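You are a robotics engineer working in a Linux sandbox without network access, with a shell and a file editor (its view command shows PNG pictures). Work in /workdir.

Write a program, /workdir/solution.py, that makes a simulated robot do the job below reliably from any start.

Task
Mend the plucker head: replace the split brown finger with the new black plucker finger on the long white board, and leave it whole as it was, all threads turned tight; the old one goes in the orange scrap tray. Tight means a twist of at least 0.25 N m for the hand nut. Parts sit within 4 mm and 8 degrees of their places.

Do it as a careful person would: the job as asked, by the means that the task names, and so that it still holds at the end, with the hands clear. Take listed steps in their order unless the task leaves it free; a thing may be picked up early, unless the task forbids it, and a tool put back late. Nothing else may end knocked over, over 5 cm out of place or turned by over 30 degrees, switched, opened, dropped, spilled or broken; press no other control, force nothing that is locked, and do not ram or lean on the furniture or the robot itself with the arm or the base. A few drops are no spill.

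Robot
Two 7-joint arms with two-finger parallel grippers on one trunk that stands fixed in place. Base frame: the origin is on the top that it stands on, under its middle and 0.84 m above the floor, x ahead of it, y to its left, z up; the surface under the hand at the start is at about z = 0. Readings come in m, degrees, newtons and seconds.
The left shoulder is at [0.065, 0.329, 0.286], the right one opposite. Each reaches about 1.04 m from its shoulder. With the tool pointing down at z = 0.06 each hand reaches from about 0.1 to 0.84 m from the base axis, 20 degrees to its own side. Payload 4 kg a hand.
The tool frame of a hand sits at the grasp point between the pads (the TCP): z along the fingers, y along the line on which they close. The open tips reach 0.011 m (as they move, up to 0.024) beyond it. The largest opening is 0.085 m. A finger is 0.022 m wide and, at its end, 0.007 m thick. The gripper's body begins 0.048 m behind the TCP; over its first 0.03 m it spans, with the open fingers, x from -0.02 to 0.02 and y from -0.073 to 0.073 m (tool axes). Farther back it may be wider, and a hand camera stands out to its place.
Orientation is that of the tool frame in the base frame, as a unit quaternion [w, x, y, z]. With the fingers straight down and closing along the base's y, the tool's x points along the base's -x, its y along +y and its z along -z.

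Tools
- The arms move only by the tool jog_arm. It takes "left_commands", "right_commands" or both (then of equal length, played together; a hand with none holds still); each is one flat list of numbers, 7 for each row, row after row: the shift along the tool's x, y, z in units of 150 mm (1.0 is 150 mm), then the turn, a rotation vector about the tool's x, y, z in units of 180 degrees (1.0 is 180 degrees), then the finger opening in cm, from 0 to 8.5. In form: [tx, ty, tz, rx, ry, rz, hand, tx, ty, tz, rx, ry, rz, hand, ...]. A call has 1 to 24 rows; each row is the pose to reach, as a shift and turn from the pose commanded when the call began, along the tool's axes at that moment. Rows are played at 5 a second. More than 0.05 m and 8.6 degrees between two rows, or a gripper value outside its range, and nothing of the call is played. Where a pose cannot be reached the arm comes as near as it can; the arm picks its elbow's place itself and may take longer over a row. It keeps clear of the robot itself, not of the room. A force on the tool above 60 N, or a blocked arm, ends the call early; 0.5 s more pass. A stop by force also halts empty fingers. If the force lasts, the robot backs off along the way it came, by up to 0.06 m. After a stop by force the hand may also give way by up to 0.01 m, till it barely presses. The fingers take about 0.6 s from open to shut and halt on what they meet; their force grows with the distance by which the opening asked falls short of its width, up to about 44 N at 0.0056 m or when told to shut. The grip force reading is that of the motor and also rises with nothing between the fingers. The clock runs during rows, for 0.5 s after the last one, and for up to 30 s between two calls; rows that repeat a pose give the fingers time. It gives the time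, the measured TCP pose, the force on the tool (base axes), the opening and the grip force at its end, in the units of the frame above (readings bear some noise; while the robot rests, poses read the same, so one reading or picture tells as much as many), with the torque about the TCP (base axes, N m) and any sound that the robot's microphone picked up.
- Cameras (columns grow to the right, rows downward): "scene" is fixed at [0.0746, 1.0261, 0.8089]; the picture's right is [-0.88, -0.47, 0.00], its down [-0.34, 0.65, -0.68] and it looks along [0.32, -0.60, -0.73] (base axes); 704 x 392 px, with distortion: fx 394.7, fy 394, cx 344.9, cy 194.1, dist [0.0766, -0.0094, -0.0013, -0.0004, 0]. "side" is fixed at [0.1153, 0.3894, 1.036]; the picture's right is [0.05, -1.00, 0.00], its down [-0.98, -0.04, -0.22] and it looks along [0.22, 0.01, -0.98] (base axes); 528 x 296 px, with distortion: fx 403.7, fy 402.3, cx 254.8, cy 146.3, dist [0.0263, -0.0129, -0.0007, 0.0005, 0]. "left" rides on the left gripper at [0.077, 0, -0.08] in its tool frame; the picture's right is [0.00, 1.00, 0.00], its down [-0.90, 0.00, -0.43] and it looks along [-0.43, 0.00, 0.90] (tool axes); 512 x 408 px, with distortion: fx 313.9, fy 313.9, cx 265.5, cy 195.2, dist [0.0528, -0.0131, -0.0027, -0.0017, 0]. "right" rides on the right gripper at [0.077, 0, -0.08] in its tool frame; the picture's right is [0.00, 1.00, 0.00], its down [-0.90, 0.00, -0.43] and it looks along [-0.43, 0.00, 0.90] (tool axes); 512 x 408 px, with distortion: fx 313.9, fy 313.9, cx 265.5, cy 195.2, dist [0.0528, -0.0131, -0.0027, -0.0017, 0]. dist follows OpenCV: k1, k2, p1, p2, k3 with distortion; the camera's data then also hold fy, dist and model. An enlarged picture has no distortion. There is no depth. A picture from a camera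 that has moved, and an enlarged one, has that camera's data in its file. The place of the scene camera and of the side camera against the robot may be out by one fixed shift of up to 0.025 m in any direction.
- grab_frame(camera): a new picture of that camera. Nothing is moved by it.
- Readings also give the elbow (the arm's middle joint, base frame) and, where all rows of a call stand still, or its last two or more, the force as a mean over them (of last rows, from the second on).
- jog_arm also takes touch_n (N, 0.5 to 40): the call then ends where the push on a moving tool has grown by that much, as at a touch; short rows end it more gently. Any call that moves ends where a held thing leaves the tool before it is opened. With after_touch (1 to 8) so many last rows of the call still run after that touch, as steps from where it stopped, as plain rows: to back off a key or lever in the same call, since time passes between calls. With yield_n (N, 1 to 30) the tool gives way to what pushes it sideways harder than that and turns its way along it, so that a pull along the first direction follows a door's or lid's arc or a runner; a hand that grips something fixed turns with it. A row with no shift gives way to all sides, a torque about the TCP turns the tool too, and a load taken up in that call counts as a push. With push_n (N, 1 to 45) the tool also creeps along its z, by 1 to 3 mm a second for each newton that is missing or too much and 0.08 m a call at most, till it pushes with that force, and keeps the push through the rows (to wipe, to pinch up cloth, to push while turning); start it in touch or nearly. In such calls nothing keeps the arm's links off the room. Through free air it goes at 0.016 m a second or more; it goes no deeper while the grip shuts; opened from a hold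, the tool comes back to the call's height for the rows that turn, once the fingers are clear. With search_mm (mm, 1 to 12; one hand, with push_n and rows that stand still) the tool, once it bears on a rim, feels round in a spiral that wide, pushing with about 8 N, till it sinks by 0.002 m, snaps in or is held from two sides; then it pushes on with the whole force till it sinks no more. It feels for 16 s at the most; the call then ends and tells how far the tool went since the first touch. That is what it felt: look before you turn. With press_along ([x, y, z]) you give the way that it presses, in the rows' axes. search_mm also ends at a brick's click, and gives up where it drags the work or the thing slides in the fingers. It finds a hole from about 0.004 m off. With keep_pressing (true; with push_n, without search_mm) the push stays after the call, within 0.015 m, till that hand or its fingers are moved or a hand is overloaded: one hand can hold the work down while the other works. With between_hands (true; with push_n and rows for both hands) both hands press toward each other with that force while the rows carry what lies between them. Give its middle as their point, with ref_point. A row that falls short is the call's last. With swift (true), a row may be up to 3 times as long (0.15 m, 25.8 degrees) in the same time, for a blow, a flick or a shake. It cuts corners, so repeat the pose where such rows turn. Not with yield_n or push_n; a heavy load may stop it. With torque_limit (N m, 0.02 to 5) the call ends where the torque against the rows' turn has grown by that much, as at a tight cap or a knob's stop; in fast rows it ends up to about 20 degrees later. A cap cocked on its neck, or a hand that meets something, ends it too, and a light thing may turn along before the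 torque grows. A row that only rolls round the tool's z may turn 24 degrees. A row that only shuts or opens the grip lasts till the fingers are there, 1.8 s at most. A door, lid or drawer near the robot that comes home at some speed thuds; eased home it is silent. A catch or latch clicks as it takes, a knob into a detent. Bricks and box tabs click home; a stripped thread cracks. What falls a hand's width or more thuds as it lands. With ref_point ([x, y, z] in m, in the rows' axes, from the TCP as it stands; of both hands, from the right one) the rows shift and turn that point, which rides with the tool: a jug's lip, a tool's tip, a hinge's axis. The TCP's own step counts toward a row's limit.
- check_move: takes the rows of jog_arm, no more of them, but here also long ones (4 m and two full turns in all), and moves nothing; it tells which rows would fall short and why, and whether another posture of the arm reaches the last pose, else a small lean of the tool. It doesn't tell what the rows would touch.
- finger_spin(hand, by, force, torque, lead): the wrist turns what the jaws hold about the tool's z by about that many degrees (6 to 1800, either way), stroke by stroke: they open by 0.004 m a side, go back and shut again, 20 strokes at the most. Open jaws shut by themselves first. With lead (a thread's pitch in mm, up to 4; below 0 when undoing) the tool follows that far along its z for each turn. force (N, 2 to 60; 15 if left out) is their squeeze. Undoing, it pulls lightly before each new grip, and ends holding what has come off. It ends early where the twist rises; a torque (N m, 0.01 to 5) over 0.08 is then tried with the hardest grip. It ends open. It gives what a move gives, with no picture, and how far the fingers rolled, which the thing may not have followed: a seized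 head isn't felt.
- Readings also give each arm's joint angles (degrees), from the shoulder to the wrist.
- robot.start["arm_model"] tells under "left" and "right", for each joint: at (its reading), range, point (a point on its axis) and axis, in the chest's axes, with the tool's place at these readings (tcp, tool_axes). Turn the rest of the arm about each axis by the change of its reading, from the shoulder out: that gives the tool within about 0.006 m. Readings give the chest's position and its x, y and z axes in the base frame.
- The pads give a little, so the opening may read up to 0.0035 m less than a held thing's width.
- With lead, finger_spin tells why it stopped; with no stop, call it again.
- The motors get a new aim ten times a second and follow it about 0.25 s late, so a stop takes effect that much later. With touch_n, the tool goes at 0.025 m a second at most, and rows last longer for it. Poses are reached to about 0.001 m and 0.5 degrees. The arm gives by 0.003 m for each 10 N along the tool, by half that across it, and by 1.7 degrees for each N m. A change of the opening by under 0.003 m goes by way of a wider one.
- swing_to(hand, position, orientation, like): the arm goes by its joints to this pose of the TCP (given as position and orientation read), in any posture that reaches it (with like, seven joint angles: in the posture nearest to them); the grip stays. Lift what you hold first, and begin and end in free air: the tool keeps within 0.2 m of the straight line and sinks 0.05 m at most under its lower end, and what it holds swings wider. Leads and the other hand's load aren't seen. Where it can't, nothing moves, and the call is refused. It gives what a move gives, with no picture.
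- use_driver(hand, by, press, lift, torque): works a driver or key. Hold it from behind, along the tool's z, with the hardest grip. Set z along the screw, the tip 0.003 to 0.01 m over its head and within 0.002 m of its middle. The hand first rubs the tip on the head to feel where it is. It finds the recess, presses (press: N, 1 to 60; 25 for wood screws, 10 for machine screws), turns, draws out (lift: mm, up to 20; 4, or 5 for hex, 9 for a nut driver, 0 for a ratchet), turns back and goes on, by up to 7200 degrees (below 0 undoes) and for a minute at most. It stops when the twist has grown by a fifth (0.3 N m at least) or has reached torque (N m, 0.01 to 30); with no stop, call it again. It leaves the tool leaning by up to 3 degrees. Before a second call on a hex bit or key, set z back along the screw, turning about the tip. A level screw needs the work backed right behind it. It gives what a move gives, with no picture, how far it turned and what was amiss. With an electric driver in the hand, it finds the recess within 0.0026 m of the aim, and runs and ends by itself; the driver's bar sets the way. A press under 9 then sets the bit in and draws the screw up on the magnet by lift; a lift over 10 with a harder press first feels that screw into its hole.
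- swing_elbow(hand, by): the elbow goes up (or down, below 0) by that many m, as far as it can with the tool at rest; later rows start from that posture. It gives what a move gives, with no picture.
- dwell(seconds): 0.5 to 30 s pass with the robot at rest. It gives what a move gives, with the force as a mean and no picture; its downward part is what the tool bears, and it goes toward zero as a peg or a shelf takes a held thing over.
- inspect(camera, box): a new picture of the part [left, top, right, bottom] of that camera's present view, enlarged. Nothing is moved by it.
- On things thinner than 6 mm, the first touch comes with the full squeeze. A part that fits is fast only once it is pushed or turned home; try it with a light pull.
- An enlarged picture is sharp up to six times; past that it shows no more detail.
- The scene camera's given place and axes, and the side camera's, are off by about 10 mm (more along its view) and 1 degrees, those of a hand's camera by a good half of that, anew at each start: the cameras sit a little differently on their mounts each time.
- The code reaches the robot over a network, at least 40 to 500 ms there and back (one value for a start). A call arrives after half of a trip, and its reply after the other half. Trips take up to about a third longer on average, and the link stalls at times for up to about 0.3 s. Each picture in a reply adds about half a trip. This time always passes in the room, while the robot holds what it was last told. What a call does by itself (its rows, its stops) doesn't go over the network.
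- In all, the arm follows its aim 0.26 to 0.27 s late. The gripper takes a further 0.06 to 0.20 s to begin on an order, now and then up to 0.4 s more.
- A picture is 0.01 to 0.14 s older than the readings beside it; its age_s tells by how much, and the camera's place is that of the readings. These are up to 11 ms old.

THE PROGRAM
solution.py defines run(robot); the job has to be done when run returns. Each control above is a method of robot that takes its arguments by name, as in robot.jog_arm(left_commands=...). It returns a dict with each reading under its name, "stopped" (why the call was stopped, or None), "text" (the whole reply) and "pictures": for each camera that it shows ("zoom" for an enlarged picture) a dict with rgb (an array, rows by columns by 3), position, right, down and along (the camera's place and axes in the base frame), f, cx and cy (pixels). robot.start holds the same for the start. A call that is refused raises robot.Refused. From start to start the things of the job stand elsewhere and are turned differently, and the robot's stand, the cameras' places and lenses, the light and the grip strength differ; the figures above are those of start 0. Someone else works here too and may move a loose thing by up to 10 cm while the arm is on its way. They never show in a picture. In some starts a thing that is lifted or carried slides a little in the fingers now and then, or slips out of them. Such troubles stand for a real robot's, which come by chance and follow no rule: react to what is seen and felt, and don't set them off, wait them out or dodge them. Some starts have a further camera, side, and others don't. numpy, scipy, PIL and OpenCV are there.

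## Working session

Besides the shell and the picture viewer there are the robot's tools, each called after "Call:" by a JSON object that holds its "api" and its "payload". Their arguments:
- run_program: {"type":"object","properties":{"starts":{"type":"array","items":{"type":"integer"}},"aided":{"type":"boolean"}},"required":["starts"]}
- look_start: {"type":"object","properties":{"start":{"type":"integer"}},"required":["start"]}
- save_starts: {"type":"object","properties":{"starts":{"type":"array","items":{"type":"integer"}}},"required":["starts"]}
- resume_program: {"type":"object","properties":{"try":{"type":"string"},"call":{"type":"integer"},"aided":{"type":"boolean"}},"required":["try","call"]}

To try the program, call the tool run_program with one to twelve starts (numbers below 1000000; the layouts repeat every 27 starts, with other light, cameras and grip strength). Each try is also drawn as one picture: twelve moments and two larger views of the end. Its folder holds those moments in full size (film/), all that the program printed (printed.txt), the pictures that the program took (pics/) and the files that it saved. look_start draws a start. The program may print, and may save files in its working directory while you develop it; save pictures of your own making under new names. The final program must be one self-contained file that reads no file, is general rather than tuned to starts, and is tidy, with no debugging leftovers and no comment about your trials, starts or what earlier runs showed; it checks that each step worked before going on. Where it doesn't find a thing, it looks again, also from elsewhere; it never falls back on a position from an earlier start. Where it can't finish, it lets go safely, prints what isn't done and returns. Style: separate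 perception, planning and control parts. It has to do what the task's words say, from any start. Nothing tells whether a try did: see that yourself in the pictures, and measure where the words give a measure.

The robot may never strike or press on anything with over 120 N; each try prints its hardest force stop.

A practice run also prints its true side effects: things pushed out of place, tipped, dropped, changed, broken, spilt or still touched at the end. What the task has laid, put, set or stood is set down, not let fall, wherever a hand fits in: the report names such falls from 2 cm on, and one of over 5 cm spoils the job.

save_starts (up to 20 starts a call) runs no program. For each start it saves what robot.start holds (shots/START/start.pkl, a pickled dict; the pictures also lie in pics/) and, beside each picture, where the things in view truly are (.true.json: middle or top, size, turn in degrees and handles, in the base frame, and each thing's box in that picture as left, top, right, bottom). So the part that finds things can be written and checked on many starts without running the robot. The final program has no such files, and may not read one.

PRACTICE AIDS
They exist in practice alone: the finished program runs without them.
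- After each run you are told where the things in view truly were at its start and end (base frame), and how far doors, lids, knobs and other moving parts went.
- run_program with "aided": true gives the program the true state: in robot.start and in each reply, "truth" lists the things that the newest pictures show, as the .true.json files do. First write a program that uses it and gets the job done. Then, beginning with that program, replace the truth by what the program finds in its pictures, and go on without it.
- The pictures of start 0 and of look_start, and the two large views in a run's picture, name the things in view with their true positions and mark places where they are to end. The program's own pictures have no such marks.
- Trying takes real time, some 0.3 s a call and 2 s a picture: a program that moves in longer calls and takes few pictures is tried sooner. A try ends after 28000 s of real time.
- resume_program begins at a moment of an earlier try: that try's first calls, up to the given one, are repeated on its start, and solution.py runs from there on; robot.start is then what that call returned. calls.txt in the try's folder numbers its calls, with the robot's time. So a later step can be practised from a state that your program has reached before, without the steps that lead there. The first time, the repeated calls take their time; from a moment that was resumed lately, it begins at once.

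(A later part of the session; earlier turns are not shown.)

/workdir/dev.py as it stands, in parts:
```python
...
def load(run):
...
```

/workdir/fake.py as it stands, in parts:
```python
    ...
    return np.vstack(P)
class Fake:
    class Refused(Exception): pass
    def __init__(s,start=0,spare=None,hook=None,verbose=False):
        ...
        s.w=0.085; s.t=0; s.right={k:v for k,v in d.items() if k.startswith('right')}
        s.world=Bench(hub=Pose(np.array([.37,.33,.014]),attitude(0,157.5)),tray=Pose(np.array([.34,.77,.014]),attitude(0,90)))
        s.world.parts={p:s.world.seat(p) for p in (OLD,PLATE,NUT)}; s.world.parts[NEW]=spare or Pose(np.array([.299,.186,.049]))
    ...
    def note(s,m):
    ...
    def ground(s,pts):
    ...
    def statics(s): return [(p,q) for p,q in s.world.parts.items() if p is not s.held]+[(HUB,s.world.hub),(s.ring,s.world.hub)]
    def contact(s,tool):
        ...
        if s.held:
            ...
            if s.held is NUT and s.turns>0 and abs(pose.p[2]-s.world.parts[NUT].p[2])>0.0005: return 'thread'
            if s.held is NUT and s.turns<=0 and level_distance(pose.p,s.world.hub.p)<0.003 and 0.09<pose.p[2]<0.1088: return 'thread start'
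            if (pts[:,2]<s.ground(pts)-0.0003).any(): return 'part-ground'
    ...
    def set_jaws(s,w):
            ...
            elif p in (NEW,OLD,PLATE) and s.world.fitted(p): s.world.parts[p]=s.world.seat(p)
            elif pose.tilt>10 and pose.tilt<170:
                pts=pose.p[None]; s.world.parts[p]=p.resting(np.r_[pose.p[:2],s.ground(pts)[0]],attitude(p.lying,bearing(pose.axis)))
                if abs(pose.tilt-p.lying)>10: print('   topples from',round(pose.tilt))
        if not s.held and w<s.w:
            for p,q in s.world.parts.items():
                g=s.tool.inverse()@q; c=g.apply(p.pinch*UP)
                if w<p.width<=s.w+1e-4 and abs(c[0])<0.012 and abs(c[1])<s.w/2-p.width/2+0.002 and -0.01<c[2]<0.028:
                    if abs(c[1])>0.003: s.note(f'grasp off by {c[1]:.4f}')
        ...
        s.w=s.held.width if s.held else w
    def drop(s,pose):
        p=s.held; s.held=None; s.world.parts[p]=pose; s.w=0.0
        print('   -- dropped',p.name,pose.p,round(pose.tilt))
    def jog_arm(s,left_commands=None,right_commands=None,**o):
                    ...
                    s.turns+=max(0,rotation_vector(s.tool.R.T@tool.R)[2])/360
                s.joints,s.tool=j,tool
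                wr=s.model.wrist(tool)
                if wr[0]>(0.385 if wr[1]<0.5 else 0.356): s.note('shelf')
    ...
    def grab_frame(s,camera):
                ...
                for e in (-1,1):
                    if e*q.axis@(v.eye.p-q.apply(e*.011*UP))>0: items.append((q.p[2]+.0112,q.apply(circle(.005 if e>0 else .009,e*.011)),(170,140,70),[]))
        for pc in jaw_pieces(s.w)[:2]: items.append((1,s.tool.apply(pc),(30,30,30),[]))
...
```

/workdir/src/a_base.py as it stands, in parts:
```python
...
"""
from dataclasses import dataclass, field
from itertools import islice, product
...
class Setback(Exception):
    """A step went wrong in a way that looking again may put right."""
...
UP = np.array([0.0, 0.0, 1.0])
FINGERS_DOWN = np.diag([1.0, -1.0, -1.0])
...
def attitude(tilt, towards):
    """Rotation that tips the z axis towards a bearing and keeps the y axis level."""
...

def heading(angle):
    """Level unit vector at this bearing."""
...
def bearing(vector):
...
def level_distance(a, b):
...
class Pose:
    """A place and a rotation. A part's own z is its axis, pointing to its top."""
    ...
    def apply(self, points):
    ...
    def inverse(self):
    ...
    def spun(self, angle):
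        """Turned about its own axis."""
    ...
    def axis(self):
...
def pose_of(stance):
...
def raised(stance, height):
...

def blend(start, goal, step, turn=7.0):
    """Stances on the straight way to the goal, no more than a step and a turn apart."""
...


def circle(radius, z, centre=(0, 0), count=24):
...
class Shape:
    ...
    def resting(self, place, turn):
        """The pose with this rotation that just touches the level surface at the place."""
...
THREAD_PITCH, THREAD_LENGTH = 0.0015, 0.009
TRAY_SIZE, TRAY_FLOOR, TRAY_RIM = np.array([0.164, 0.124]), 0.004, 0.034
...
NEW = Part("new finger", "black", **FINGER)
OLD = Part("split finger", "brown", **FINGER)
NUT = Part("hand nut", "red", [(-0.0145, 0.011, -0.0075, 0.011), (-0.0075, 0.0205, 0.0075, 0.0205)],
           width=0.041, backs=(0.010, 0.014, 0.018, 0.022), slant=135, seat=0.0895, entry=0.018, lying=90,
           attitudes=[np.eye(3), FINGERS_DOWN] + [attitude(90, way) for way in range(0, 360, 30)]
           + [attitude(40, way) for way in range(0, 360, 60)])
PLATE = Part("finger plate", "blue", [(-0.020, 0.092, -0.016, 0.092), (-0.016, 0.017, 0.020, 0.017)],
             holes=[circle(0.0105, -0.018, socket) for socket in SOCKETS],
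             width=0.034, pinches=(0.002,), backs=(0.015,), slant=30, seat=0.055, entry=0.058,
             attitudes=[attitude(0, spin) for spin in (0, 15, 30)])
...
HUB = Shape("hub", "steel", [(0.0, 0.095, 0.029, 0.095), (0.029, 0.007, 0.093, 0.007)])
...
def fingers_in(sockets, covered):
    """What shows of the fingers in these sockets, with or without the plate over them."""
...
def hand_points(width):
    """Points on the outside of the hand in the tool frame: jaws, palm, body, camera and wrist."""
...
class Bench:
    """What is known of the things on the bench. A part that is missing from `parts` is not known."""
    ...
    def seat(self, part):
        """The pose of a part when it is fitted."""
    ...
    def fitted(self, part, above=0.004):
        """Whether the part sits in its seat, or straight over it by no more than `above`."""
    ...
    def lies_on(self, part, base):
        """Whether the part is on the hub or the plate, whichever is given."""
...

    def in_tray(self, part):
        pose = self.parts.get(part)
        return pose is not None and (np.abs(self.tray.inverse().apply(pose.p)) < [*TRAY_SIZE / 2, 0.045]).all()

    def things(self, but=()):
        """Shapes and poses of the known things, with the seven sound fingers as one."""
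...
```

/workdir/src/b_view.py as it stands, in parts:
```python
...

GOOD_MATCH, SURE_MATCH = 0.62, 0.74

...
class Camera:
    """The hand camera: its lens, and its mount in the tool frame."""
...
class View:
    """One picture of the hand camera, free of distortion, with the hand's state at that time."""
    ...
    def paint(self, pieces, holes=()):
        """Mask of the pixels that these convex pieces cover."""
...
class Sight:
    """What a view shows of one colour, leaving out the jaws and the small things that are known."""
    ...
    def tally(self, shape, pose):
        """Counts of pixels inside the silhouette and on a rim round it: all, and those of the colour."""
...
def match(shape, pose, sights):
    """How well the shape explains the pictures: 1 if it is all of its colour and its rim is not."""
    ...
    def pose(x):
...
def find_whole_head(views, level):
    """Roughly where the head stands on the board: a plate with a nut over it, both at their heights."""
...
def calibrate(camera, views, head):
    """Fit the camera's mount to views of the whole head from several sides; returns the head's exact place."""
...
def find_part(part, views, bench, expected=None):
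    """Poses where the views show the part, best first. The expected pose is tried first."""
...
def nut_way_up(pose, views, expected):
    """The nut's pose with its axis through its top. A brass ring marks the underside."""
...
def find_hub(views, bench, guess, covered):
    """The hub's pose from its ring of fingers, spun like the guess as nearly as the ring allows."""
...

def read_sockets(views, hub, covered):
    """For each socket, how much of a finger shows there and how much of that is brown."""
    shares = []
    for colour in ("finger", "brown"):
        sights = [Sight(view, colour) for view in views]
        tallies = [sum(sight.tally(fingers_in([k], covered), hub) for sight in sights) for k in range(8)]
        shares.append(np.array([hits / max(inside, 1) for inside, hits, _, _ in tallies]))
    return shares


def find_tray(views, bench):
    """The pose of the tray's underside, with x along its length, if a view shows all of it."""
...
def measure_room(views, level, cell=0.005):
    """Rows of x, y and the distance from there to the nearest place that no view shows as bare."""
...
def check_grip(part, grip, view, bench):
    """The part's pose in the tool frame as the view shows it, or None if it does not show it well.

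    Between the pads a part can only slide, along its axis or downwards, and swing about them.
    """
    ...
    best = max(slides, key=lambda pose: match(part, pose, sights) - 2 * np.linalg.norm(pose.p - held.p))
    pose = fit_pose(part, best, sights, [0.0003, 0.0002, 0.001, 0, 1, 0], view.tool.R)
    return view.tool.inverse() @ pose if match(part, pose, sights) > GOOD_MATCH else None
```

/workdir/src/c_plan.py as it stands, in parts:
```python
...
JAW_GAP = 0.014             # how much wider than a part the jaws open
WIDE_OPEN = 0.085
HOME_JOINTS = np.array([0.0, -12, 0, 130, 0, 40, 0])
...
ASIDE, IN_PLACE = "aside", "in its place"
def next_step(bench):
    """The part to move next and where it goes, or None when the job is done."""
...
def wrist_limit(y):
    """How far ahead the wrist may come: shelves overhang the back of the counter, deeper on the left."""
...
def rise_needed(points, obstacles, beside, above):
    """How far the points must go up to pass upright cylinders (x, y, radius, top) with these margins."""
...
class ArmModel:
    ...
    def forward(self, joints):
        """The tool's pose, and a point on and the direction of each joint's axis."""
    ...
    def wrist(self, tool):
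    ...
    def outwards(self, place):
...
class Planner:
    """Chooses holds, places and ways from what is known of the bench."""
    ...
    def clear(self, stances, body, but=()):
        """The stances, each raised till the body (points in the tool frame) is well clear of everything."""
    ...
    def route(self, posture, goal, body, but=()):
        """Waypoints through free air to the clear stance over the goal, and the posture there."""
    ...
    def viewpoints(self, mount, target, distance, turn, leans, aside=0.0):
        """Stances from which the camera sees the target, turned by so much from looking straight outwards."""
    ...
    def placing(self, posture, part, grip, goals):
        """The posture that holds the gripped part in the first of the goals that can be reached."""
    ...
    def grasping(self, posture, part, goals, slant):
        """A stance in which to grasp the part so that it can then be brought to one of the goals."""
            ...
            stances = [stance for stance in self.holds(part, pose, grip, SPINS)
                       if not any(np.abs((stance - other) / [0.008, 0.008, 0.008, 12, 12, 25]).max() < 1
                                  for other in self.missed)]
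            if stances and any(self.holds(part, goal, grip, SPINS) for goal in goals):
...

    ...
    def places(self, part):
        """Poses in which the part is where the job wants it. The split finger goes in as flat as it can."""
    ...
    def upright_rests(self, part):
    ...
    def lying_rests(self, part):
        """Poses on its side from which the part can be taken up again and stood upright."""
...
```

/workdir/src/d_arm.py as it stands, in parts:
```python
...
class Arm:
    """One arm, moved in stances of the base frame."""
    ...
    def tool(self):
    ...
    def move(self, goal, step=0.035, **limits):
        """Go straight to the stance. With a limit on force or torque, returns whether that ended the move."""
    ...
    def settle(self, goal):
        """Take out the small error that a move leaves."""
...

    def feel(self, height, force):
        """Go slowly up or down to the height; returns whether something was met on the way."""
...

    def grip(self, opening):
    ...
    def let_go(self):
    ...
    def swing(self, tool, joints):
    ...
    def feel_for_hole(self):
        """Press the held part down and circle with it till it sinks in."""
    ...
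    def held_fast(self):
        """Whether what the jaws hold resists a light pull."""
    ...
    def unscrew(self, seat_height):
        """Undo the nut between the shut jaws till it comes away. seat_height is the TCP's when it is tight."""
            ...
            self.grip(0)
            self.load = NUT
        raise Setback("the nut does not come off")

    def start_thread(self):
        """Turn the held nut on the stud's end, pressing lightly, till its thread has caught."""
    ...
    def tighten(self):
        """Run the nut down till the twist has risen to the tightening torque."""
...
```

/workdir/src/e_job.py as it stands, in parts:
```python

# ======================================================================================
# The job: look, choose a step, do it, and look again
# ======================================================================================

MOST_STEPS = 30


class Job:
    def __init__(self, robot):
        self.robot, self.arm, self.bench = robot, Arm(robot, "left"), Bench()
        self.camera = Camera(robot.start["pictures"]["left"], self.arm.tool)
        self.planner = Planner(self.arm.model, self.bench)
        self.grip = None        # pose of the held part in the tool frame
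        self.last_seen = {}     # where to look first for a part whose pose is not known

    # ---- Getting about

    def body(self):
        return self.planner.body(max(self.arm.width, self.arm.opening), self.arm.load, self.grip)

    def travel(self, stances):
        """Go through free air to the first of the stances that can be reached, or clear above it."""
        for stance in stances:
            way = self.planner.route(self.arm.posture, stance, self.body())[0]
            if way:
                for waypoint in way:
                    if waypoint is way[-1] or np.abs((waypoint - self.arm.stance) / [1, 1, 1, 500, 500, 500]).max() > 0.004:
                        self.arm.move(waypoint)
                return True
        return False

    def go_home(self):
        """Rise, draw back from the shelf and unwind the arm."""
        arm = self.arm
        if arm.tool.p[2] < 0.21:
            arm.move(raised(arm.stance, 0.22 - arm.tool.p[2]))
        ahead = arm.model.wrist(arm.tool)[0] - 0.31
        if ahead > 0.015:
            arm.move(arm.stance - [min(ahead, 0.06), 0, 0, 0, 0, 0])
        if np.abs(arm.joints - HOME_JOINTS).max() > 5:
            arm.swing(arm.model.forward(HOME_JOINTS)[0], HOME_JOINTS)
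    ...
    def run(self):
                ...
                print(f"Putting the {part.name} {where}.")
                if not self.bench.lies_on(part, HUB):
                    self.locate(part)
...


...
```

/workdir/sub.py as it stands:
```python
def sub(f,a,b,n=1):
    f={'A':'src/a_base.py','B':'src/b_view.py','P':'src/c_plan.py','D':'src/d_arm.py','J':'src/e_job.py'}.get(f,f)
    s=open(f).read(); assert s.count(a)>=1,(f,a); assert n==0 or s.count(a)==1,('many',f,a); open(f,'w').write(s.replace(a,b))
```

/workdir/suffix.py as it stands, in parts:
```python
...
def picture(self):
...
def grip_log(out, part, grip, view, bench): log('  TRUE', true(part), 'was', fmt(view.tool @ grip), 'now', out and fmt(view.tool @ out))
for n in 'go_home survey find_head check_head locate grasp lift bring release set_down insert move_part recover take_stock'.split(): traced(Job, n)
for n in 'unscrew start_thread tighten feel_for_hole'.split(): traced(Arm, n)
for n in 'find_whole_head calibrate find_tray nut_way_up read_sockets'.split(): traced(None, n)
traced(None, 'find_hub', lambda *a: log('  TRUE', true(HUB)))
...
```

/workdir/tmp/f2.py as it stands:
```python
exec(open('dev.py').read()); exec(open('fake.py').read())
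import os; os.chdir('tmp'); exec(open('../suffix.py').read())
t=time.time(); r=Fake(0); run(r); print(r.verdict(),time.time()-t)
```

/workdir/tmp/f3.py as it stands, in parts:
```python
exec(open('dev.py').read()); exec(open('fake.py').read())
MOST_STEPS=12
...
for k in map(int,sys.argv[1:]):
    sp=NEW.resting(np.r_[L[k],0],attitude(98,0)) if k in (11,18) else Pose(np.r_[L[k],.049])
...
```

```bash
cd /workdir && cat > tmp/e2.py <<'EOF'
from sub import sub
sub('P','JAW_GAP = 0.014 ','JAW_GAP = 0.011 ')
sub('P','''WIDE_OPEN = 0.085
''','''WIDE_OPEN = 0.085
ELBOW_LIMIT = 0.33          # how far ahead the elbow may come before the forearm nears the shelves
''')
sub('P','''                if strained or wrist[0] > wrist_limit(wrist[1]) + 0.006:
''','''                if strained or wrist[0] > wrist_limit(wrist[1]) + 0.006 or points[3, 0] > ELBOW_LIMIT:
''')
sub('P','''        """The stances, each raised till the body (points in the tool frame) is well clear of everything."""
        obstacles = self.obstacles(self.bench.level + 0.012, but)
        return [raised(stance, rise_needed(pose_of(stance).apply(body), obstacles, 0.018, 0.015)) for stance in stances]
''','''        """The stances, each raised till the body is well clear of everything."""
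        obstacles = self.obstacles(self.bench.level + 0.006, but)
        return [raised(stance, rise_needed(pose_of(stance).apply(body.points), obstacles, 0.018, body.headroom))
                for stance in stances]
''')
sub('P','''class ArmModel:''','''class Body:
    """Points on the hand and on what it holds, in the tool frame. A held part is given room to slide."""

    def __init__(self, width, part=None, grip=None):
        self.points = np.vstack([hand_points(width)] + ([grip.apply(part.points)] if part else []))
        self.headroom = 0.035 if part else 0.018


class ArmModel:''')
sub('P','''    @staticmethod
    def body(width, part=None, grip=None):
        """Points on the hand and on what it holds, in the tool frame."""
        return np.vstack([hand_points(width)] + ([grip.apply(part.points)] if part else []))

''','')
sub('P','self.body(part.width, part, grip)','Body(part.width, part, grip)')
sub('P','self.body(part.width + JAW_GAP)','Body(part.width + JAW_GAP)')
sub('P','''        floor = self.bench.tray.p + TRAY_FLOOR * UP
        return [OLD.resting(floor, attitude(tilt, self.bench.tray.spin + way))
                for tilt in (OLD.lying, 55, 40, 0) for way in (0, 180, 45, 135, 225, 315, 90, 270)]
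''','''        floor = self.bench.tray.p + TRAY_FLOOR * UP
        return [OLD.resting(floor, attitude(tilt, self.arm.outwards(floor) + 180 + way))
                for tilt in (OLD.lying, 55, 40, 0) for way in (0, -30, 30, -60, 60, 180, 120, -120)]
''')
sub('B','''def nut_way_up(pose, views, expected):
    """The nut's pose with its axis through its top. A brass ring marks the underside."""
    brass = []
    for view, end in product(views, (-1, 1)):
        line = view.eye.p - pose.p
        if end * pose.axis @ line > 0.5 * np.linalg.norm(line):
            face = view.paint([pose.apply(circle(0.0085, end * 0.011))], [pose.apply(circle(0.005, end * 0.011))])
            seen = view.open & (face > 0)
            if seen.sum() > 20:
                brass.append(end * (0.5 - view.classes["red"][seen].mean()))
    flipped = np.mean(brass) > 0 if brass else expected is not None and expected.axis @ pose.axis < 0
    return Pose(pose.p, pose.R @ FINGERS_DOWN) if flipped else pose
''','''def nut_way_up(pose, views):
    """The nut's pose with its axis through its top. A brass ring marks the underside."""
    brass = []
    for view, end in product(views, (-1, 1)):
        line = view.eye.p - pose.p
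        if end * pose.axis @ line > 0.6 * np.linalg.norm(line):
            ring = [[pose.apply(circle(radius, end * 0.0145))] for radius in (0.0085, 0.005)]
            seen = view.open & (view.paint(*ring) > 0)
            if seen.sum() > 20:
                brass.append(end * (0.5 - view.classes["red"][seen].mean()))
    return Pose(pose.p, pose.R @ FINGERS_DOWN) if sum(brass) < 0 else pose
''')
EOF
python3 tmp/e2.py; python3 - <<'EOF'
from PIL import Image
import glob
print(sorted(glob.glob('/workdir/runs/012_start4/film/*')))
EOF
```

```text
['/workdir/runs/012_start4/film/00_0s.png', '/workdir/runs/012_start4/film/01_16s.png', '/workdir/runs/012_start4/film/02_16s.png', '/workdir/runs/012_start4/film/03_22s.png', '/workdir/runs/012_start4/film/04_85s.png', '/workdir/runs/012_start4/film/05_85s.png', '/workdir/runs/012_start4/film/06_156s.png', '/workdir/runs/012_start4/film/07_156s.png', '/workdir/runs/012_start4/film/08_225s.png', '/workdir/runs/012_start4/film/09_239s.png', '/workdir/runs/012_start4/film/10_239s.png', '/workdir/runs/012_start4/film/11_239s.png']
```

```bash
cd /workdir && cat > tmp/e3.py <<'EOF'
from sub import sub
sub('B','if sum(brass) < 0 else pose','if sum(brass) > 0 else pose')
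sub('D','''            self.load = NUT
        raise Setback("the nut does not come off")
''','''            self.load = NUT
        self.let_go()
        raise Setback("the nut does not come off")
''')
sub('D','''    def feel(self, height, force):''','''    def line_up(self, goal):
        """Settle straight above the stance."""
        self.settle(raised(goal, self.tool.p[2] - goal[2]))

    def feel(self, height, force):''')
s=open('src/e_job.py').read()
new='''

# ======================================================================================
# The job: look, choose a step, do it, and look again
# ======================================================================================

MOST_STEPS = 30
MOST_REPEATS = 4    # of one and the same setback


class Job:
    def __init__(self, robot):
        self.robot, self.arm, self.bench = robot, Arm(robot, "left"), Bench()
        self.camera = Camera(robot.start["pictures"]["left"], self.arm.tool)
        self.planner = Planner(self.arm.model, self.bench)
        self.grip = None        # pose of the held part in the tool frame
        self.last_seen = {}     # where to look first for a part whose pose is not known

    # ---- Getting about

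    def travel(self, stances):
        """Go through free air to the first of the stances that can be reached, or clear above it."""
        arm = self.arm
        for stance in stances:
            way = self.planner.route(arm.posture, stance, Body(max(arm.width, arm.opening), arm.load, self.grip))[0]
            if way:
                for waypoint in way:
                    if waypoint is way[-1] or not alike(waypoint, arm.stance, 0.004, 2):
                        arm.move(waypoint)
                return True
        return False

    def go_home(self):
        """Rise, draw back from the shelf and unwind the arm."""
        arm = self.arm
        if arm.tool.p[2] < 0.21:
            arm.move(raised(arm.stance, 0.22 - arm.tool.p[2]))
        ahead = arm.model.wrist(arm.tool)[0] - 0.31
        if ahead > 0.015:
            arm.move(arm.stance - [min(ahead, 0.06), 0, 0, 0, 0, 0])
        if np.abs(arm.joints - HOME_JOINTS).max() > 5:
            arm.swing(arm.model.forward(HOME_JOINTS)[0], HOME_JOINTS)

    def park_idle_arm(self):
        """Draw the right hand back to its own side."""
        idle = Arm(self.robot, "right")
        idle.move(np.r_[0.30, min(idle.tool.p[1], -0.22), max(idle.tool.p[2], 0.33), idle.stance[3:]])

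    # ---- Looking

    def look(self):
        return View(self.camera, self.arm.picture(), self.arm.tool, self.arm.width)

    def look_at(self, target, distance, angles):
        """Views of the target, one for each (turn, leans, aside) that the arm can reach."""
        if not self.arm.load:
            self.arm.opening = WIDE_OPEN
        return [self.look() for angle in angles
                if self.travel(self.planner.viewpoints(self.camera.mount, target, distance, *angle))]

    def look_closely(self, target, distance):
        """Two views of the target from its two sides."""
        return self.look_at(target, distance, [(0, (8, 20, 32, 44, -8, -20), aside) for aside in (-0.25, 0.25)])

    def look_round(self, target):
        """Views of the target from all the sides that the arm can get to."""
        return self.look_at(target, 0.25, [(-80, (-12, 0), 0), (-40, (15,), 0), (0, (0, 10), 0),
                                           (40, (15,), 0), (80, (-12, 0), 0)])

    def look_over_bench(self, wide=False):
        """Views along the board; wide ones take in the counter before and behind it."""
        self.go_home()
        targets = [(0.38, y) for y in (0.12, 0.33, 0.54, 0.75)]
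        if wide:
            targets = [(0.5, y) for y in (0.05, 0.3, 0.55, 0.8)] + [(0.24, y) for y in (0.8, 0.55, 0.3, 0.05)]
        return [view for x, y in targets for view in self.look_at(
            np.array([x, y, 0]), 0.36, [(-0.6 * self.arm.model.outwards([x, y, 0]), (24, 10, 36, 0), 0)])]

    def shows(self, views, part):
        """Whether the views still show the part where it is thought to be."""
        sights = [Sight(view, part.colour, self.bench.things(but=[part])) for view in views]
        return match(part, self.bench.parts[part], sights) > FAIR_MATCH

    def find_head(self):
        """Find the whole head and its split finger, and fit the camera's mount on the way."""
        for wide in (False, True):
            views = self.look_over_bench(wide)
            head = find_whole_head(views, self.bench.level)
            if head is not None:
                break
        else:
            raise Setback("the plucker head is not in sight")
        close = self.look_round(head + PLATE.seat * UP)
        head = calibrate(self.camera, views + close, head)
        hub = find_hub(close, self.bench, Pose(head), covered=True)
        odd = hub and odd_sockets(close, hub, covered=True)
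        if not odd:
            raise Setback("the split finger is not in sight")
        self.bench.hub = hub.spun(45 * odd[0])
        self.bench.parts.update({part: self.bench.seat(part) for part in (OLD, PLATE, NUT)})
        return views

    def check_head(self):
        """Look at the head again: where it stands, what is on it, and which socket lacks a black finger."""
        bench = self.bench
        on_head = [part for part in (PLATE, NUT, OLD, NEW) if bench.lies_on(part, HUB)]
        covered = bench.fitted(PLATE)
        self.go_home()
        for distance in (0.25, 0.38, 0.25):
            views = self.look_closely(bench.hub.p + 0.05 * UP, distance)
            hub = find_hub(views, bench, bench.hub, covered)
            if hub:
                shift, moved = hub @ bench.hub.inverse(), level_distance(hub.p, bench.hub.p)
                bench.hub = hub
                bench.parts.update({part: shift @ bench.parts[part] for part in on_head})
                if distance < 0.3 and moved < 0.02:
                    break
        if hub is None:
            raise Setback("the head is not where it was")
        odd = odd_sockets(views, hub, covered)
        if odd and 0 not in odd and (covered or not bench.lies_on(NUT, HUB)):
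            bench.hub = hub.spun(45 * odd[0])
            bench.parts.update({part: bench.seat(part) for part in on_head if part is OLD})
        for part in on_head:
            hidden = covered and part in (OLD, NEW) and bench.fitted(part)
            if not hidden and not self.spot(part, views, bench.parts[part]):
                self.forget(part)
            if bench.fitted(part):
                bench.parts[part] = bench.seat(part)

    def forget(self, part):
        if part in self.bench.parts:
            self.last_seen[part] = self.bench.parts.pop(part)

    def spot(self, part, views, expected):
        """Note the part's pose if the views show it; returns that pose."""
        found = find_part(part, views, self.bench, expected)
        if found:
            self.bench.parts[part] = nut_way_up(found[0], views) if part is NUT else found[0]
            return self.bench.parts[part]
        return None

    def guesses(self, part, views):
        """Poses where the part may be: where it was last, then from ever wider looks."""
        if part in self.last_seen:
            yield self.last_seen[part]
        yield from find_part(part, views or self.look_over_bench(), self.bench)[:3]
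        self.go_home()
        yield from find_part(part, self.look_round(self.bench.hub.p + 0.05 * UP), self.bench)[:2]
        yield from find_part(part, self.look_over_bench(wide=True), self.bench)[:3]

    def locate(self, part, views=None):
        """Find a part's exact pose from close by."""
        self.forget(part)
        for guess in self.guesses(part, views):
            for _ in range(2):
                close = self.look_closely(guess.p, 0.2 + 0.6 * part.radius)
                pose = self.spot(part, close, guess) if len(close) > 1 else None
                if pose is None:
                    break
                if level_distance(pose.p, guess.p) < 0.04:
                    return
                self.forget(part)
                guess = pose
        raise Setback(f"the {part.name} is not to be found")

    def take_stock(self):
        """Bring all that is known up to date."""
        bench = self.bench
        first = bench.hub is None
        views = self.find_head() if first else self.look_over_bench()
        bench.room = measure_room(views, bench.level)
        bench.tray = find_tray(views, bench) or bench.tray or find_tray(self.look_over_bench(wide=True), bench)
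        if bench.tray is None:
            raise Setback("the scrap tray is not in sight")
        for part in list(bench.parts):
            if not bench.lies_on(part, HUB) and not self.shows(views, part):
                self.forget(part)
        if PLATE not in bench.parts:
            self.locate(PLATE, views)
        if not first and (bench.fitted(PLATE) or not bench.lies_on(PLATE, HUB)):
            self.check_head()
        for part in (PLATE, NUT, NEW, OLD):
            if part not in bench.parts:
                self.locate(part, views)

    # ---- Handling

    def look_at_grip(self):
        """See how the held part sits between the pads; returns whether it could be seen."""
        grip = check_grip(self.arm.load, self.grip, self.look(), self.bench)
        self.grip = grip or self.grip
        return grip is not None

    def grasp(self, part, stance):
        """Come down over the part, make sure that it is still there, and shut the jaws on it."""
        arm, pose = self.arm, self.bench.parts[part]
        arm.opening = part.width + JAW_GAP
        if not self.travel([stance]):
            raise Setback(f"there is no way to the {part.name}")
        arm.line_up(stance)
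        if not self.shows([self.look()], part):
            raise Setback(f"the {part.name} is not where it was")
        self.planner.missed.append(stance)
        if not arm.feel(stance[2], 3):
            arm.settle(stance)
        elif arm.tool.p[2] < stance[2] + 0.004:
            arm.settle(raised(stance, arm.tool.p[2] + 0.0015 - stance[2]))
        else:
            raise Setback(f"the hand met something on its way down to the {part.name}")
        self.forget(part)
        arm.grip(0)
        if abs(arm.width - part.width) > 0.006:
            raise Setback(f"the jaws did not close on the {part.name} as they should")
        self.planner.missed.pop()
        self.grip = arm.tool.inverse() @ pose
        self.grip.p[1] = 0
        arm.load = part

    def lift(self, slowly):
        """Raise the held part clear of everything, feeling for a snag on the first stretch."""
        if self.arm.feel(self.arm.tool.p[2] + slowly, 10):
            part = self.arm.load
            self.arm.let_go()
            raise Setback(f"the {part.name} is stuck")
        self.travel([self.arm.stance])
        self.look_at_grip()

    def bring(self, goals):
        """Carry the held part till it is clear above the first goal that can be reached; returns the stance there."""
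        for arrived in (False, True):
            end = self.planner.placing(self.arm.posture, self.arm.load, self.grip, goals)
            if end is None or not self.travel([end.stance]):
                raise Setback(f"there is no way to set the {self.arm.load.name} down")
            if not arrived:
                self.look_at_grip()
        self.arm.line_up(end.stance)
        return end.stance

    def release(self):
        """Let go of the held part and get clear of it. Off the head, it is to be looked at anew."""
        part = self.arm.load
        self.bench.parts[part] = self.arm.tool @ self.grip
        self.arm.let_go()
        self.travel([self.arm.stance])
        if not self.bench.lies_on(part, HUB):
            self.forget(part)

    def set_down(self, goals):
        """Lower the held part till it touches, and let go of it."""
        stance = self.bring(goals)
        if not self.arm.feel(stance[2] - 0.025, 3):
            raise Setback(f"the {self.arm.load.name} did not come to rest")
        self.release()

    def insert(self, depth):
        """Slide the held part down towards its seat till only `depth` is left of the way."""
        arm, part = self.arm, self.arm.load
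        for _ in range(3):
            stance = self.bring([self.bench.seat(part)])
            if not arm.feel(stance[2] + part.entry + 0.005, 4):
                arm.line_up(stance)
                met = arm.feel(stance[2] + depth - 0.008, 4)
                if met and arm.tool.p[2] > stance[2] + depth + 0.004:
                    arm.feel_for_hole()
                if met and arm.tool.p[2] < stance[2] + depth + 0.005:
                    return
            self.lift(max(stance[2] + part.entry - arm.tool.p[2], 0) + 0.004)
        raise Setback(f"the {part.name} does not go in")

    def seat_held_part(self):
        """Put the held part where the job wants it."""
        part = self.arm.load
        if part is OLD:
            views = self.look_at(self.bench.tray.p, 0.3, [(0, (8, 20, 0), 0)])
            self.bench.tray = find_tray(views, self.bench) or self.bench.tray
            self.set_down(self.planner.places(OLD))
        elif part is NUT:
            self.insert(THREAD_LENGTH)
            self.arm.start_thread()
            self.tighten_nut()
        else:
            self.insert(0)
            self.release()

    def tighten_nut(self):
        self.arm.tighten()
        self.bench.tight = True
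        self.bench.parts[NUT] = self.bench.seat(NUT)
        self.travel([self.arm.stance])

    def move_part(self, part, where):
        """Take a part to where it should go, or else to a rest from which the next hold will get it there."""
        bench, planner = self.bench, self.planner
        on_stud, on_head = part is NUT and bench.fitted(NUT, above=0.02), bench.lies_on(part, HUB)
        choices = [(planner.places, {NUT: 0, OLD: 180}.get(part, 35))] if where is IN_PLACE else []
        for goals_of, slant in choices + [(planner.upright_rests, 60), (planner.lying_rests, 180)]:
            stance = planner.grasping(self.arm.posture, part, goals_of(part), 0 if on_stud else slant)
            if stance is not None:
                break
        else:
            planner.missed.clear()
            if part is NUT and bench.fitted(PLATE) and not on_stud:
                return self.move_part(PLATE, ASIDE)
            raise Setback(f"there is no way to take hold of the {part.name}")
        self.grasp(part, stance)
        if on_stud:
            was_tight, bench.tight = bench.tight, False
            if where is IN_PLACE and not was_tight and self.arm.held_fast():
                return self.tighten_nut()
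            self.arm.unscrew((bench.seat(NUT) @ self.grip.inverse()).p[2])
        self.lift(part.entry if on_head else 0.008)
        if goals_of == planner.places:
            self.seat_held_part()
        else:
            self.set_down(goals_of(part))

    # ---- The whole

    def recover(self):
        """After a setback: set down what is still held, and get the hand clear."""
        part = self.arm.load
        if part:
            try:
                self.lift(0.008)
                self.set_down(self.planner.upright_rests(part) + self.planner.lying_rests(part))
            except Setback:
                if self.arm.load:
                    self.arm.feel(self.bench.level, 3)
                    self.release()
        else:
            self.arm.let_go()
        self.go_home()

    def undone(self):
        """What the job still lacks."""
        bench = self.bench
        if bench.hub is None or bench.tray is None:
            return ["the head and the tray are not both found"]
        return [text for done, text in ((bench.in_tray(OLD), "the split finger is not in the tray"),
                                        (bench.fitted(NEW), "the new finger is not fitted"),
                                        (bench.fitted(PLATE), "the plate is not on"),
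                                        (bench.fitted(NUT) and bench.tight, "the nut is not tight")) if not done]

    def run(self):
        self.park_idle_arm()
        setbacks, trouble = Counter(), False
        for _ in range(MOST_STEPS):
            try:
                if trouble:
                    self.recover()
                self.take_stock()
                trouble, step = False, next_step(self.bench)
                if step is None:
                    break
                part, where = step
                print(f"Putting the {part.name} {where}.")
                if not (self.bench.lies_on(part, HUB) or part in self.fresh):
                    self.locate(part)
                self.move_part(part, where)
            except Setback as setback:
                print(f"Setback: {setback}.")
                trouble = True
                setbacks[str(setback)] += 1
                if setbacks[str(setback)] == MOST_REPEATS:
                    break
        try:
            self.recover()
        except Setback as setback:
            print(f"The hand could not be drawn clear: {setback}.")
        lacking = self.undone()
        print("Not done: " + "; ".join(lacking) + "." if lacking else "The plucker head is mended.")


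def run(robot):
    Job(robot).run()
'''
new=new.replace('''if not (self.bench.lies_on(part, HUB) or part in self.fresh):''','''if not self.bench.lies_on(part, HUB):''')
open('src/e_job.py','w').write(new)
sub('A','from dataclasses','from collections import Counter\nfrom dataclasses')
sub('A','''def blend(start, goal''','''def alike(stance, other, distance, angle):
    return np.abs((stance - other) / np.repeat([distance, angle], 3)).max() < 1


def blend(start, goal''')
sub('P','''                       if not any(np.abs((stance - other) / [0.008, 0.008, 0.008, 12, 12, 25]).max() < 1
                                  for other in self.missed)]''','''                       if not any(alike(stance, other, 0.008, 16) for other in self.missed)]''')
sub('B','GOOD_MATCH, SURE_MATCH = 0.62, 0.74','FAIR_MATCH, GOOD_MATCH, SURE_MATCH = 0.42, 0.62, 0.74')
sub('B','''def read_sockets(views, hub, covered):
    """For each socket, how much of a finger shows there and how much of that is brown."""
    shares = []
    for colour in ("finger", "brown"):
        sights = [Sight(view, colour) for view in views]
        tallies = [sum(sight.tally(fingers_in([k], covered), hub) for sight in sights) for k in range(8)]
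        shares.append(np.array([hits / max(inside, 1) for inside, hits, _, _ in tallies]))
    return shares
''','''def odd_sockets(views, hub, covered):
    """The sockets that are empty or hold a brown finger, the plainest case first."""
    def shares(colour):
        sights = [Sight(view, colour) for view in views]
        tallies = [sum(sight.tally(fingers_in([k], covered), hub) for sight in sights) for k in range(8)]
        return np.array([(hits + 20 * (colour == "finger")) / (inside + 20) for inside, hits, _, _ in tallies])

    black = shares("finger") - shares("brown")
    return [k for k in np.argsort(black) if black[k] < 0.5 * np.median(black)]
''')
EOF
python3 tmp/e3.py; grep -h "read_sockets" runs/016*/log.txt | sed 's/.*-> //' | head -60
```

```text
[[757.3 745.  727.9   0.7   0.8   0.7   0.7   0.7], [0.  0.  0.  0.  0.7 0.  0.  0. ]] (0.1s)
[[831.6 726.4 719.6   0.8   0.8   0.8   0.7   0.7], [694.5   0.    0.    0.    0.    0.    0.    0. ]] (0.0s)
[[827.2 714.2 708.6   0.8   0.8   0.8   0.7   0.7], [678.7   0.    0.    0.    0.    0.    0.    0. ]] (0.0s)
[[746.5 795.9 761.6   0.8   0.9   0.9   0.8   0.7], [779.5   0.    0.    0.    0.    0.    0.    0. ]] (0.0s)
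[[137.5 794.7 766.9   0.8   0.9   0.9   0.8   0.7], [0. 0. 0. 0. 0. 0. 0. 0.]] (0.0s)
[[133.  795.8 766.8   0.8   0.9   0.9   0.8   0.7], [0. 0. 0. 0. 0. 0. 0. 0.]] (0.0s)
[[143.9 798.3 765.3   0.8   0.9   0.9   0.8   0.7], [0. 0. 0. 0. 0. 0. 0. 0.]] (0.0s)
[[767.3 792.  758.7   0.8   0.9   0.9   0.8   0.7], [0. 0. 0. 0. 0. 0. 0. 0.]] (0.0s)
[[711.6 735.5 729.5   0.8   0.8   0.8   0.7   0.7], [0. 0. 0. 0. 0. 0. 0. 0.]] (0.0s)
[[722.6 744.  734.9   0.8   0.8   0.8   0.8   0.7], [0. 0. 0. 0. 0. 0. 0. 0.]] (0.0s)
[[770.7 749.5 698.2   0.8   0.8   0.7   0.7   0.8], [0.  0.  0.  0.7 0.  0.  0.  0. ]] (0.2s)
[[824.5 790.7 753.7   0.8   0.8   0.8   0.8   0.7], [733.4   0.    0.    0.    0.    0.    0.    0. ]] (0.0s)
[[867.4 761.8 757.4   0.8   0.8   0.8   0.8   0.7], [764.9   0.    0.    0.    0.    0.    0.    0. ]] (0.0s)
[[785.2 824.5 796.7   0.9   0.9   0.9   0.8   0.7], [816.    6.7  41.3   0.    0.    0.    0.    0. ]] (0.0s)
[[166.2 833.5 803.9   0.9   0.9   0.9   0.8   0.7], [ 0.   0.  31.4  0.   0.   0.   0.   0. ]] (0.0s)
[[167.9 834.8 811.    0.9   0.9   0.9   0.8   0.7], [ 0.   0.  48.5  0.   0.   0.   0.   0. ]] (0.0s)
[[175.9 838.5 806.6   0.9   0.9   0.9   0.8   0.7], [ 0.   2.9 37.1  0.   0.   0.   0.   0. ]] (0.0s)
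[[848.2 837.6 815.2   0.8   0.8   0.8   0.8   0.8], [0.  0.  0.  0.  0.8 0.  0.  0. ]] (0.1s)
[[819.1 840.1 824.4   0.8   0.8   0.8   0.8   0.8], [714.8   0.    0.    0.    0.    0.    0.    0. ]] (0.0s)
[[860.8 824.9 815.2   0.9   0.9   0.8   0.8   0.8], [769.8   0.    0.    0.    0.    0.    0.    0. ]] (0.0s)
[[797.9 856.3 832.7   0.9   0.9   0.9   0.9   0.8], [833.4   0.    0.    0.    0.    0.    0.    0. ]] (0.0s)
[[165.7 867.2 837.8   0.9   0.9   0.9   0.9   0.8], [0. 0. 0. 0. 0. 0. 0. 0.]] (0.0s)
[[168.4 858.4 841.8   0.9   0.9   0.9   0.9   0.8], [0. 0. 0. 0. 0. 0. 0. 0.]] (0.0s)
[[160.9 868.6 836.6   0.9   0.9   0.9   0.9   0.8], [0. 0. 0. 0. 0. 0. 0. 0.]] (0.0s)
[[732.2 692.3 545.    0.7   0.6   0.7   0.7   0.7], [0.  0.  0.  0.5 0.  0.  0.  0. ]] (0.1s)
[[815.2 719.1 669.2   0.7   0.8   0.7   0.7   0.6], [653.2   0.    0.    0.    0.    0.    0.    0. ]] (0.1s)
[[804.9 689.2 658.1   0.7   0.8   0.7   0.7   0.5], [657.7   0.    0.    0.    0.    0.    0.    0. ]] (0.0s)
[[705.  797.4 769.1   0.8   0.9   0.9   0.8   0.7], [655.5   0.    0.    0.    0.    0.    0.    0. ]] (0.0s)
[[121.9 787.4 770.4   0.8   0.9   0.9   0.8   0.7], [0. 0. 0. 0. 0. 0. 0. 0.]] (0.0s)
[[131.2 788.4 761.6   0.8   0.9   0.9   0.8   0.7], [0. 0. 0. 0. 0. 0. 0. 0.]] (0.0s)
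[[119.8 791.2 765.7   0.8   0.9   0.9   0.8   0.7], [0. 0. 0. 0. 0. 0. 0. 0.]] (0.0s)
[[776.  756.1 701.1   0.8   0.7   0.7   0.8   0.8], [0.  0.  0.  0.7 0.  0.  0.  0. ]] (0.1s)
[[774.4 776.8 740.    0.8   0.8   0.8   0.8   0.7], [660.1   0.    0.    0.    0.    0.    0.    0. ]] (0.0s)
[[820.9 760.9 733.8   0.8   0.8   0.8   0.8   0.7], [721.7   0.    0.    0.    0.    0.    0.    0. ]] (0.0s)
[[771.8 838.4 805.8   0.9   0.9   0.9   0.8   0.7], [795.3   0.    0.    0.    0.    0.    0.    0. ]] (0.0s)
[[145.2 829.  799.9   0.9   0.9   0.9   0.8   0.7], [0. 0. 0. 0. 0. 0. 0. 0.]] (0.0s)
[[144.9 834.5 795.5   0.9   0.9   0.9   0.8   0.7], [0. 0. 0. 0. 0. 0. 0. 0.]] (0.0s)
[[153.2 836.4 807.1   0.9   0.9   0.9   0.8   0.7], [0. 0. 0. 0. 0. 0. 0. 0.]] (0.0s)
[[781.4 742.  689.2   0.8   0.8   0.7   0.7   0.8], [0.  0.  0.  0.7 0.  0.  0.  0. ]] (0.1s)
[[830.8 780.7 745.3   0.8   0.8   0.8   0.8   0.7], [683.   0.   0.   0.   0.   0.   0.   0.]] (0.0s)
[[847.2 763.  735.1   0.8   0.8   0.8   0.8   0.7], [703.1   0.    0.    0.    0.    0.    0.    0. ]] (0.0s)
[[771.6 832.5 809.6   0.9   0.9   0.9   0.9   0.7], [764.8   0.    0.    0.    0.    0.    0.    0. ]] (0.0s)
[[157.  840.8 814.7   0.9   0.9   0.9   0.9   0.7], [0. 0. 0. 0. 0. 0. 0. 0.]] (0.0s)
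[[155.  836.1 812.6   0.9   0.9   0.9   0.8   0.7], [0. 0. 0. 0. 0. 0. 0. 0.]] (0.0s)
[[257.6 879.2 804.7   0.9   0.9   0.9   0.8   0.7], [0. 0. 0. 0. 0. 0. 0. 0.]] (0.0s)
[[258.5 893.2 812.4   0.9   0.9   0.9   0.8   0.7], [0. 0. 0. 0. 0. 0. 0. 0.]] (0.0s)
```

```bash
cd /workdir && cat > tmp/e4.py <<'EOF'
from sub import sub
sub('B','''    Between the pads a part can only slide, along its axis or downwards, and swing about them.''','''    Between the pads a part can only slide, along its axis or downwards.''')
sub('B','[0.0003, 0.0002, 0.001, 0, 1, 0]','[0.0003, 0.0002, 0.001, 0, 0, 0]')
sub('J','''                guess = pose
        raise Setback(f"the {part.name} is not to be found")
''','''                guess = pose
        if part is OLD and self.bench.within_tray(self.last_seen[OLD]):
            self.bench.parts[OLD] = self.last_seen[OLD]    # laid there by touch, and hard to make out on orange
            return
        raise Setback(f"the {part.name} is not to be found")
''')
sub('A','''    def in_tray(self, part):
        pose = self.parts.get(part)
        return pose is not None and (np.abs(self.tray.inverse().apply(pose.p)) < [*TRAY_SIZE / 2, 0.045]).all()
''','''    def within_tray(self, pose):
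        return (np.abs(self.tray.inverse().apply(pose.p)) < [*TRAY_SIZE / 2 - 0.005, 0.045]).all()

    def in_tray(self, part):
        return part in self.parts and self.within_tray(self.parts[part])
''')
f='fake.py'
sub(f,'''class Fake:''','''import mujoco
def geoms(shape):
    g=[]
    def cyl(z0,z1,r,c=(0,0)): g.append(f'<geom type="cylinder" size="{r} {(z1-z0)/2}" pos="{c[0]} {c[1]} {(z0+z1)/2}"/>')
    def box(z0,z1,r0,r1,a,w): 
        p=heading(a)*(r0+r1)/2; g.append(f'<geom type="box" size="{(r1-r0)/2} {w/2} {(z1-z0)/2}" pos="{p[0]} {p[1]} {(z0+z1)/2}" euler="0 0 {a}"/>')
    def ring(z0,z1,r0,r1,n):
        for k in range(n): box(z0,z1,r0,r1*np.cos(np.pi/n),360*k/n,2*r1*np.sin(np.pi/n))
    if shape is PLATE:
        ring(-.02,-.016,.0785,.092,32); ring(-.02,-.016,.012,.0585,16); ring(-.02,.02,.008,.017,10)
        for k in range(8): box(-.02,-.016,.052,.082,22.5+45*k,.029)
    elif shape is HUB:
        cyl(0,.015,.095); cyl(.015,.029,.058); ring(.015,.029,.078,.095,32); cyl(.029,.093,.006)
        for k in range(1,16): box(.015,.029,.055,.08,22.5*k,.033)
    else:
        for c in shape.copies:
            for z0,r0,z1,r1 in shape.sections:
                if r0==r1: cyl(z0,z1,r0,c)
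                else:
                    zs=np.linspace(z0,z1,5)
                    for a,b in zip(zs[:-1],zs[1:]): cyl(a,b,np.interp((a+b)/2,[z0,z1],[r0,r1]),c)
    return ''.join(g)
def xmlpose(p):
    x,y,z,w=Rotation.from_matrix(p.R).as_quat(); return f'pos="{p.p[0]} {p.p[1]} {p.p[2]}" quat="{w} {x} {y} {z}"'
def fall(part,pose,statics,tray,vel=np.zeros(6)):
    b=''.join(f'<body {xmlpose(q)}>{geoms(p)}</body>' for p,q in statics if p is not part)
    b+=f'<body {xmlpose(tray)}><geom type="box" size=".082 .062 .002" pos="0 0 .002"/>'+''.join(f'<geom type="box" size=".002 .062 .017" pos="{k*.08} 0 .017"/><geom type="box" size=".082 .002 .017" pos="0 {k*.06} .017"/>' for k in (-1,1))+'</body>'
    m=mujoco.MjModel.from_xml_string(f"""<mujoco><option timestep="0.001" cone="elliptic"/><default><geom friction="0.6 0.005 0.0003" condim="6" solref="0.005 1" density="1100"/></default><worldbody>
    <geom type="plane" size="3 3 .1"/><geom type="box" size=".15 .44 .007" pos=".33 .47 .007"/><geom type="box" size=".01 .19 .15" pos=".52 .41 .15"/><geom type="cylinder" size=".06 .15" pos=".065 .329 .15"/>
    <geom type="cylinder" size=".012 .006" pos=".37 .17 .02"/>{b}<body {xmlpose(pose)}><freejoint/>{geoms(part)}</body></worldbody></mujoco>""")
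    d=mujoco.MjData(m); d.qvel[:]=vel; mujoco.mj_step(m,d,2500); w,x,y,z=d.qpos[3:]
    return Pose(d.qpos[:3].copy(),Rotation.from_quat([x,y,z,w]).as_matrix())
class Fake:''')
sub(f,'''            elif pose.tilt>10 and pose.tilt<170:
                pts=pose.p[None]; s.world.parts[p]=p.resting(np.r_[pose.p[:2],s.ground(pts)[0]],attitude(p.lying,bearing(pose.axis)))
                if abs(pose.tilt-p.lying)>10: print('   topples from',round(pose.tilt))
''','''            else:
                s.world.parts[p]=new=fall(p,pose,s.statics(),s.world.tray)
                if np.linalg.norm(new.p-pose.p)>0.004: print('   settles from',pose.p,round(pose.tilt),'to',new.p,round(new.tilt))
''')
sub(f,'''c=g.apply(p.pinch*UP)
''','''c=min((g.apply(z*UP) for z in p.pinches),key=lambda c:np.hypot(c[0],c[2]-0.015))
''')
sub(f,'''    def drop(s,pose):
        p=s.held; s.held=None; s.world.parts[p]=pose; s.w=0.0
''','''    def drop(s,pose=None,vel=np.zeros(3)):
        p=s.held; s.held=None; s.w=0.0
        s.world.parts[p]=pose=pose or fall(p,s.world.parts[p],s.statics(),s.world.tray,np.r_[vel+s.rng.normal(0,.03,3),s.rng.normal(0,2 if p is not PLATE else .3,3)])
''')
sub(f,"0.09<pose.p[2]<0.1088","0.09<pose.p[2]<0.1123")
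sub(f,'''                s.joints,s.tool=j,tool
                wr''','''                s.vel=(tool.p-s.tool.p)*n/0.2*(0.2 if 'touch_n' in o else 1); s.joints,s.tool=j,tool
                if s.model.forward(j)[1][3,0]>0.37: s.note('elbow')
                wr''')
sub(f,'''if e*q.axis@(v.eye.p-q.apply(e*.011*UP))>0: items.append((q.p[2]+.0112,q.apply(circle(.005 if e>0 else .009,e*.011)),(170,140,70),[]))''','''z=.0075 if e>0 else -.0145
                    if e*q.axis@(v.eye.p-q.apply(z*UP))>0: items.append((q.p[2]+.0152,q.apply(circle(.004 if e>0 else .009,z)),(170,140,70),[]))''')
sub(f,"s.world=Bench","s.vel=np.zeros(3); s.world=Bench")
f='suffix.py'
sub(f,"'go_home survey find_head","'go_home look_over_bench find_head")
sub(f,"nut_way_up read_sockets","nut_way_up odd_sockets")
EOF
python3 tmp/e4.py; (python3 tmp/f3.py 0 11 19 > tmp/o1.txt 2>&1 &) ; python3 tmp/f3.py 1 7 18 > tmp/o2.txt 2>&1; sleep 5; cat tmp/o1.txt tmp/o2.txt
```

```text
----- 0
Putting the hand nut aside.
Putting the finger plate aside.
Putting the split finger in its place.
Setback: there is no way to set the split finger down.
Putting the split finger in its place.
Setback: there is no way to set the split finger down.
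Setback: the split finger is not to be found.
Setback: the split finger is not to be found.
Setback: the split finger is not to be found.
Setback: the split finger is not to be found.
Not done: the split finger is not in the tray; the new finger is not fitted; the plate is not on; the nut is not tight.
{'ok': False, 't': 751, 'calls': 266, 'pics': 153, 'warn': []} 47
----- 11
Putting the hand nut aside.
Putting the finger plate aside.
Putting the split finger in its place.
   settles from [0.34 0.77 0.04] 55 to [0.33 0.77 0.03] 98
Putting the new finger in its place.
Setback: there is no way to take hold of the new finger.
Putting the new finger in its place.
Setback: there is no way to take hold of the new finger.
Putting the new finger in its place.
Setback: there is no way to take hold of the new finger.
Putting the new finger in its place.
Setback: there is no way to take hold of the new finger.
Not done: the new finger is not fitted; the plate is not on; the nut is not tight.
{'ok': False, 't': 475, 'calls': 151, 'pics': 71, 'warn': []} 26
----- 19
Putting the hand nut aside.
Putting the finger plate aside.
Putting the split finger in its place.
   settles from [0.34 0.77 0.04] 55 to [0.33 0.77 0.03] 98
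Putting the new finger in its place.
Putting the finger plate in its place.
Putting the hand nut in its place.
The plucker head is mended.
{'ok': True, 't': 732, 'calls': 195, 'pics': 78, 'warn': []} 27
----- 1
Putting the hand nut aside.
Putting the finger plate aside.
Putting the split finger in its place.
Setback: there is no way to set the split finger down.
Putting the split finger in its place.
   settles from [0.34 0.77 0.04] 55 to [0.33 0.76 0.03] 98
Putting the new finger in its place.
Putting the finger plate in its place.
Putting the hand nut in its place.
The plucker head is mended.
{'ok': True, 't': 781, 'calls': 226, 'pics': 93, 'warn': []} 33
----- 7
Putting the hand nut aside.
Putting the finger plate aside.
Putting the split finger in its place.
   settles from [0.34 0.77 0.04] 55 to [0.33 0.77 0.03] 98
Putting the new finger in its place.
Putting the finger plate in its place.
Putting the hand nut in its place.
The plucker head is mended.
{'ok': True, 't': 710, 'calls': 193, 'pics': 78, 'warn': []} 27
----- 18
Putting the hand nut aside.
Setback: there is no way to set the hand nut down.
   settles from [0.37 0.33 0.11] 0 to [0.37 0.33 0.12] 0
Putting the hand nut aside.
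Putting the finger plate aside.
Putting the split finger in its place.
Setback: there is no way to set the split finger down.
Putting the split finger in its place.
   settles from [0.34 0.77 0.04] 55 to [0.33 0.76 0.03] 98
Putting the new finger in its place.
Setback: there is no way to take hold of the new finger.
Putting the new finger in its place.
Setback: there is no way to take hold of the new finger.
Putting the new finger in its place.
Setback: there is no way to take hold of the new finger.
Putting the new finger in its place.
Setback: there is no way to take hold of the new finger.
Not done: the new finger is not fitted; the plate is not on; the nut is not tight.
{'ok': False, 't': 586, 'calls': 209, 'pics': 101, 'warn': []} 39
```

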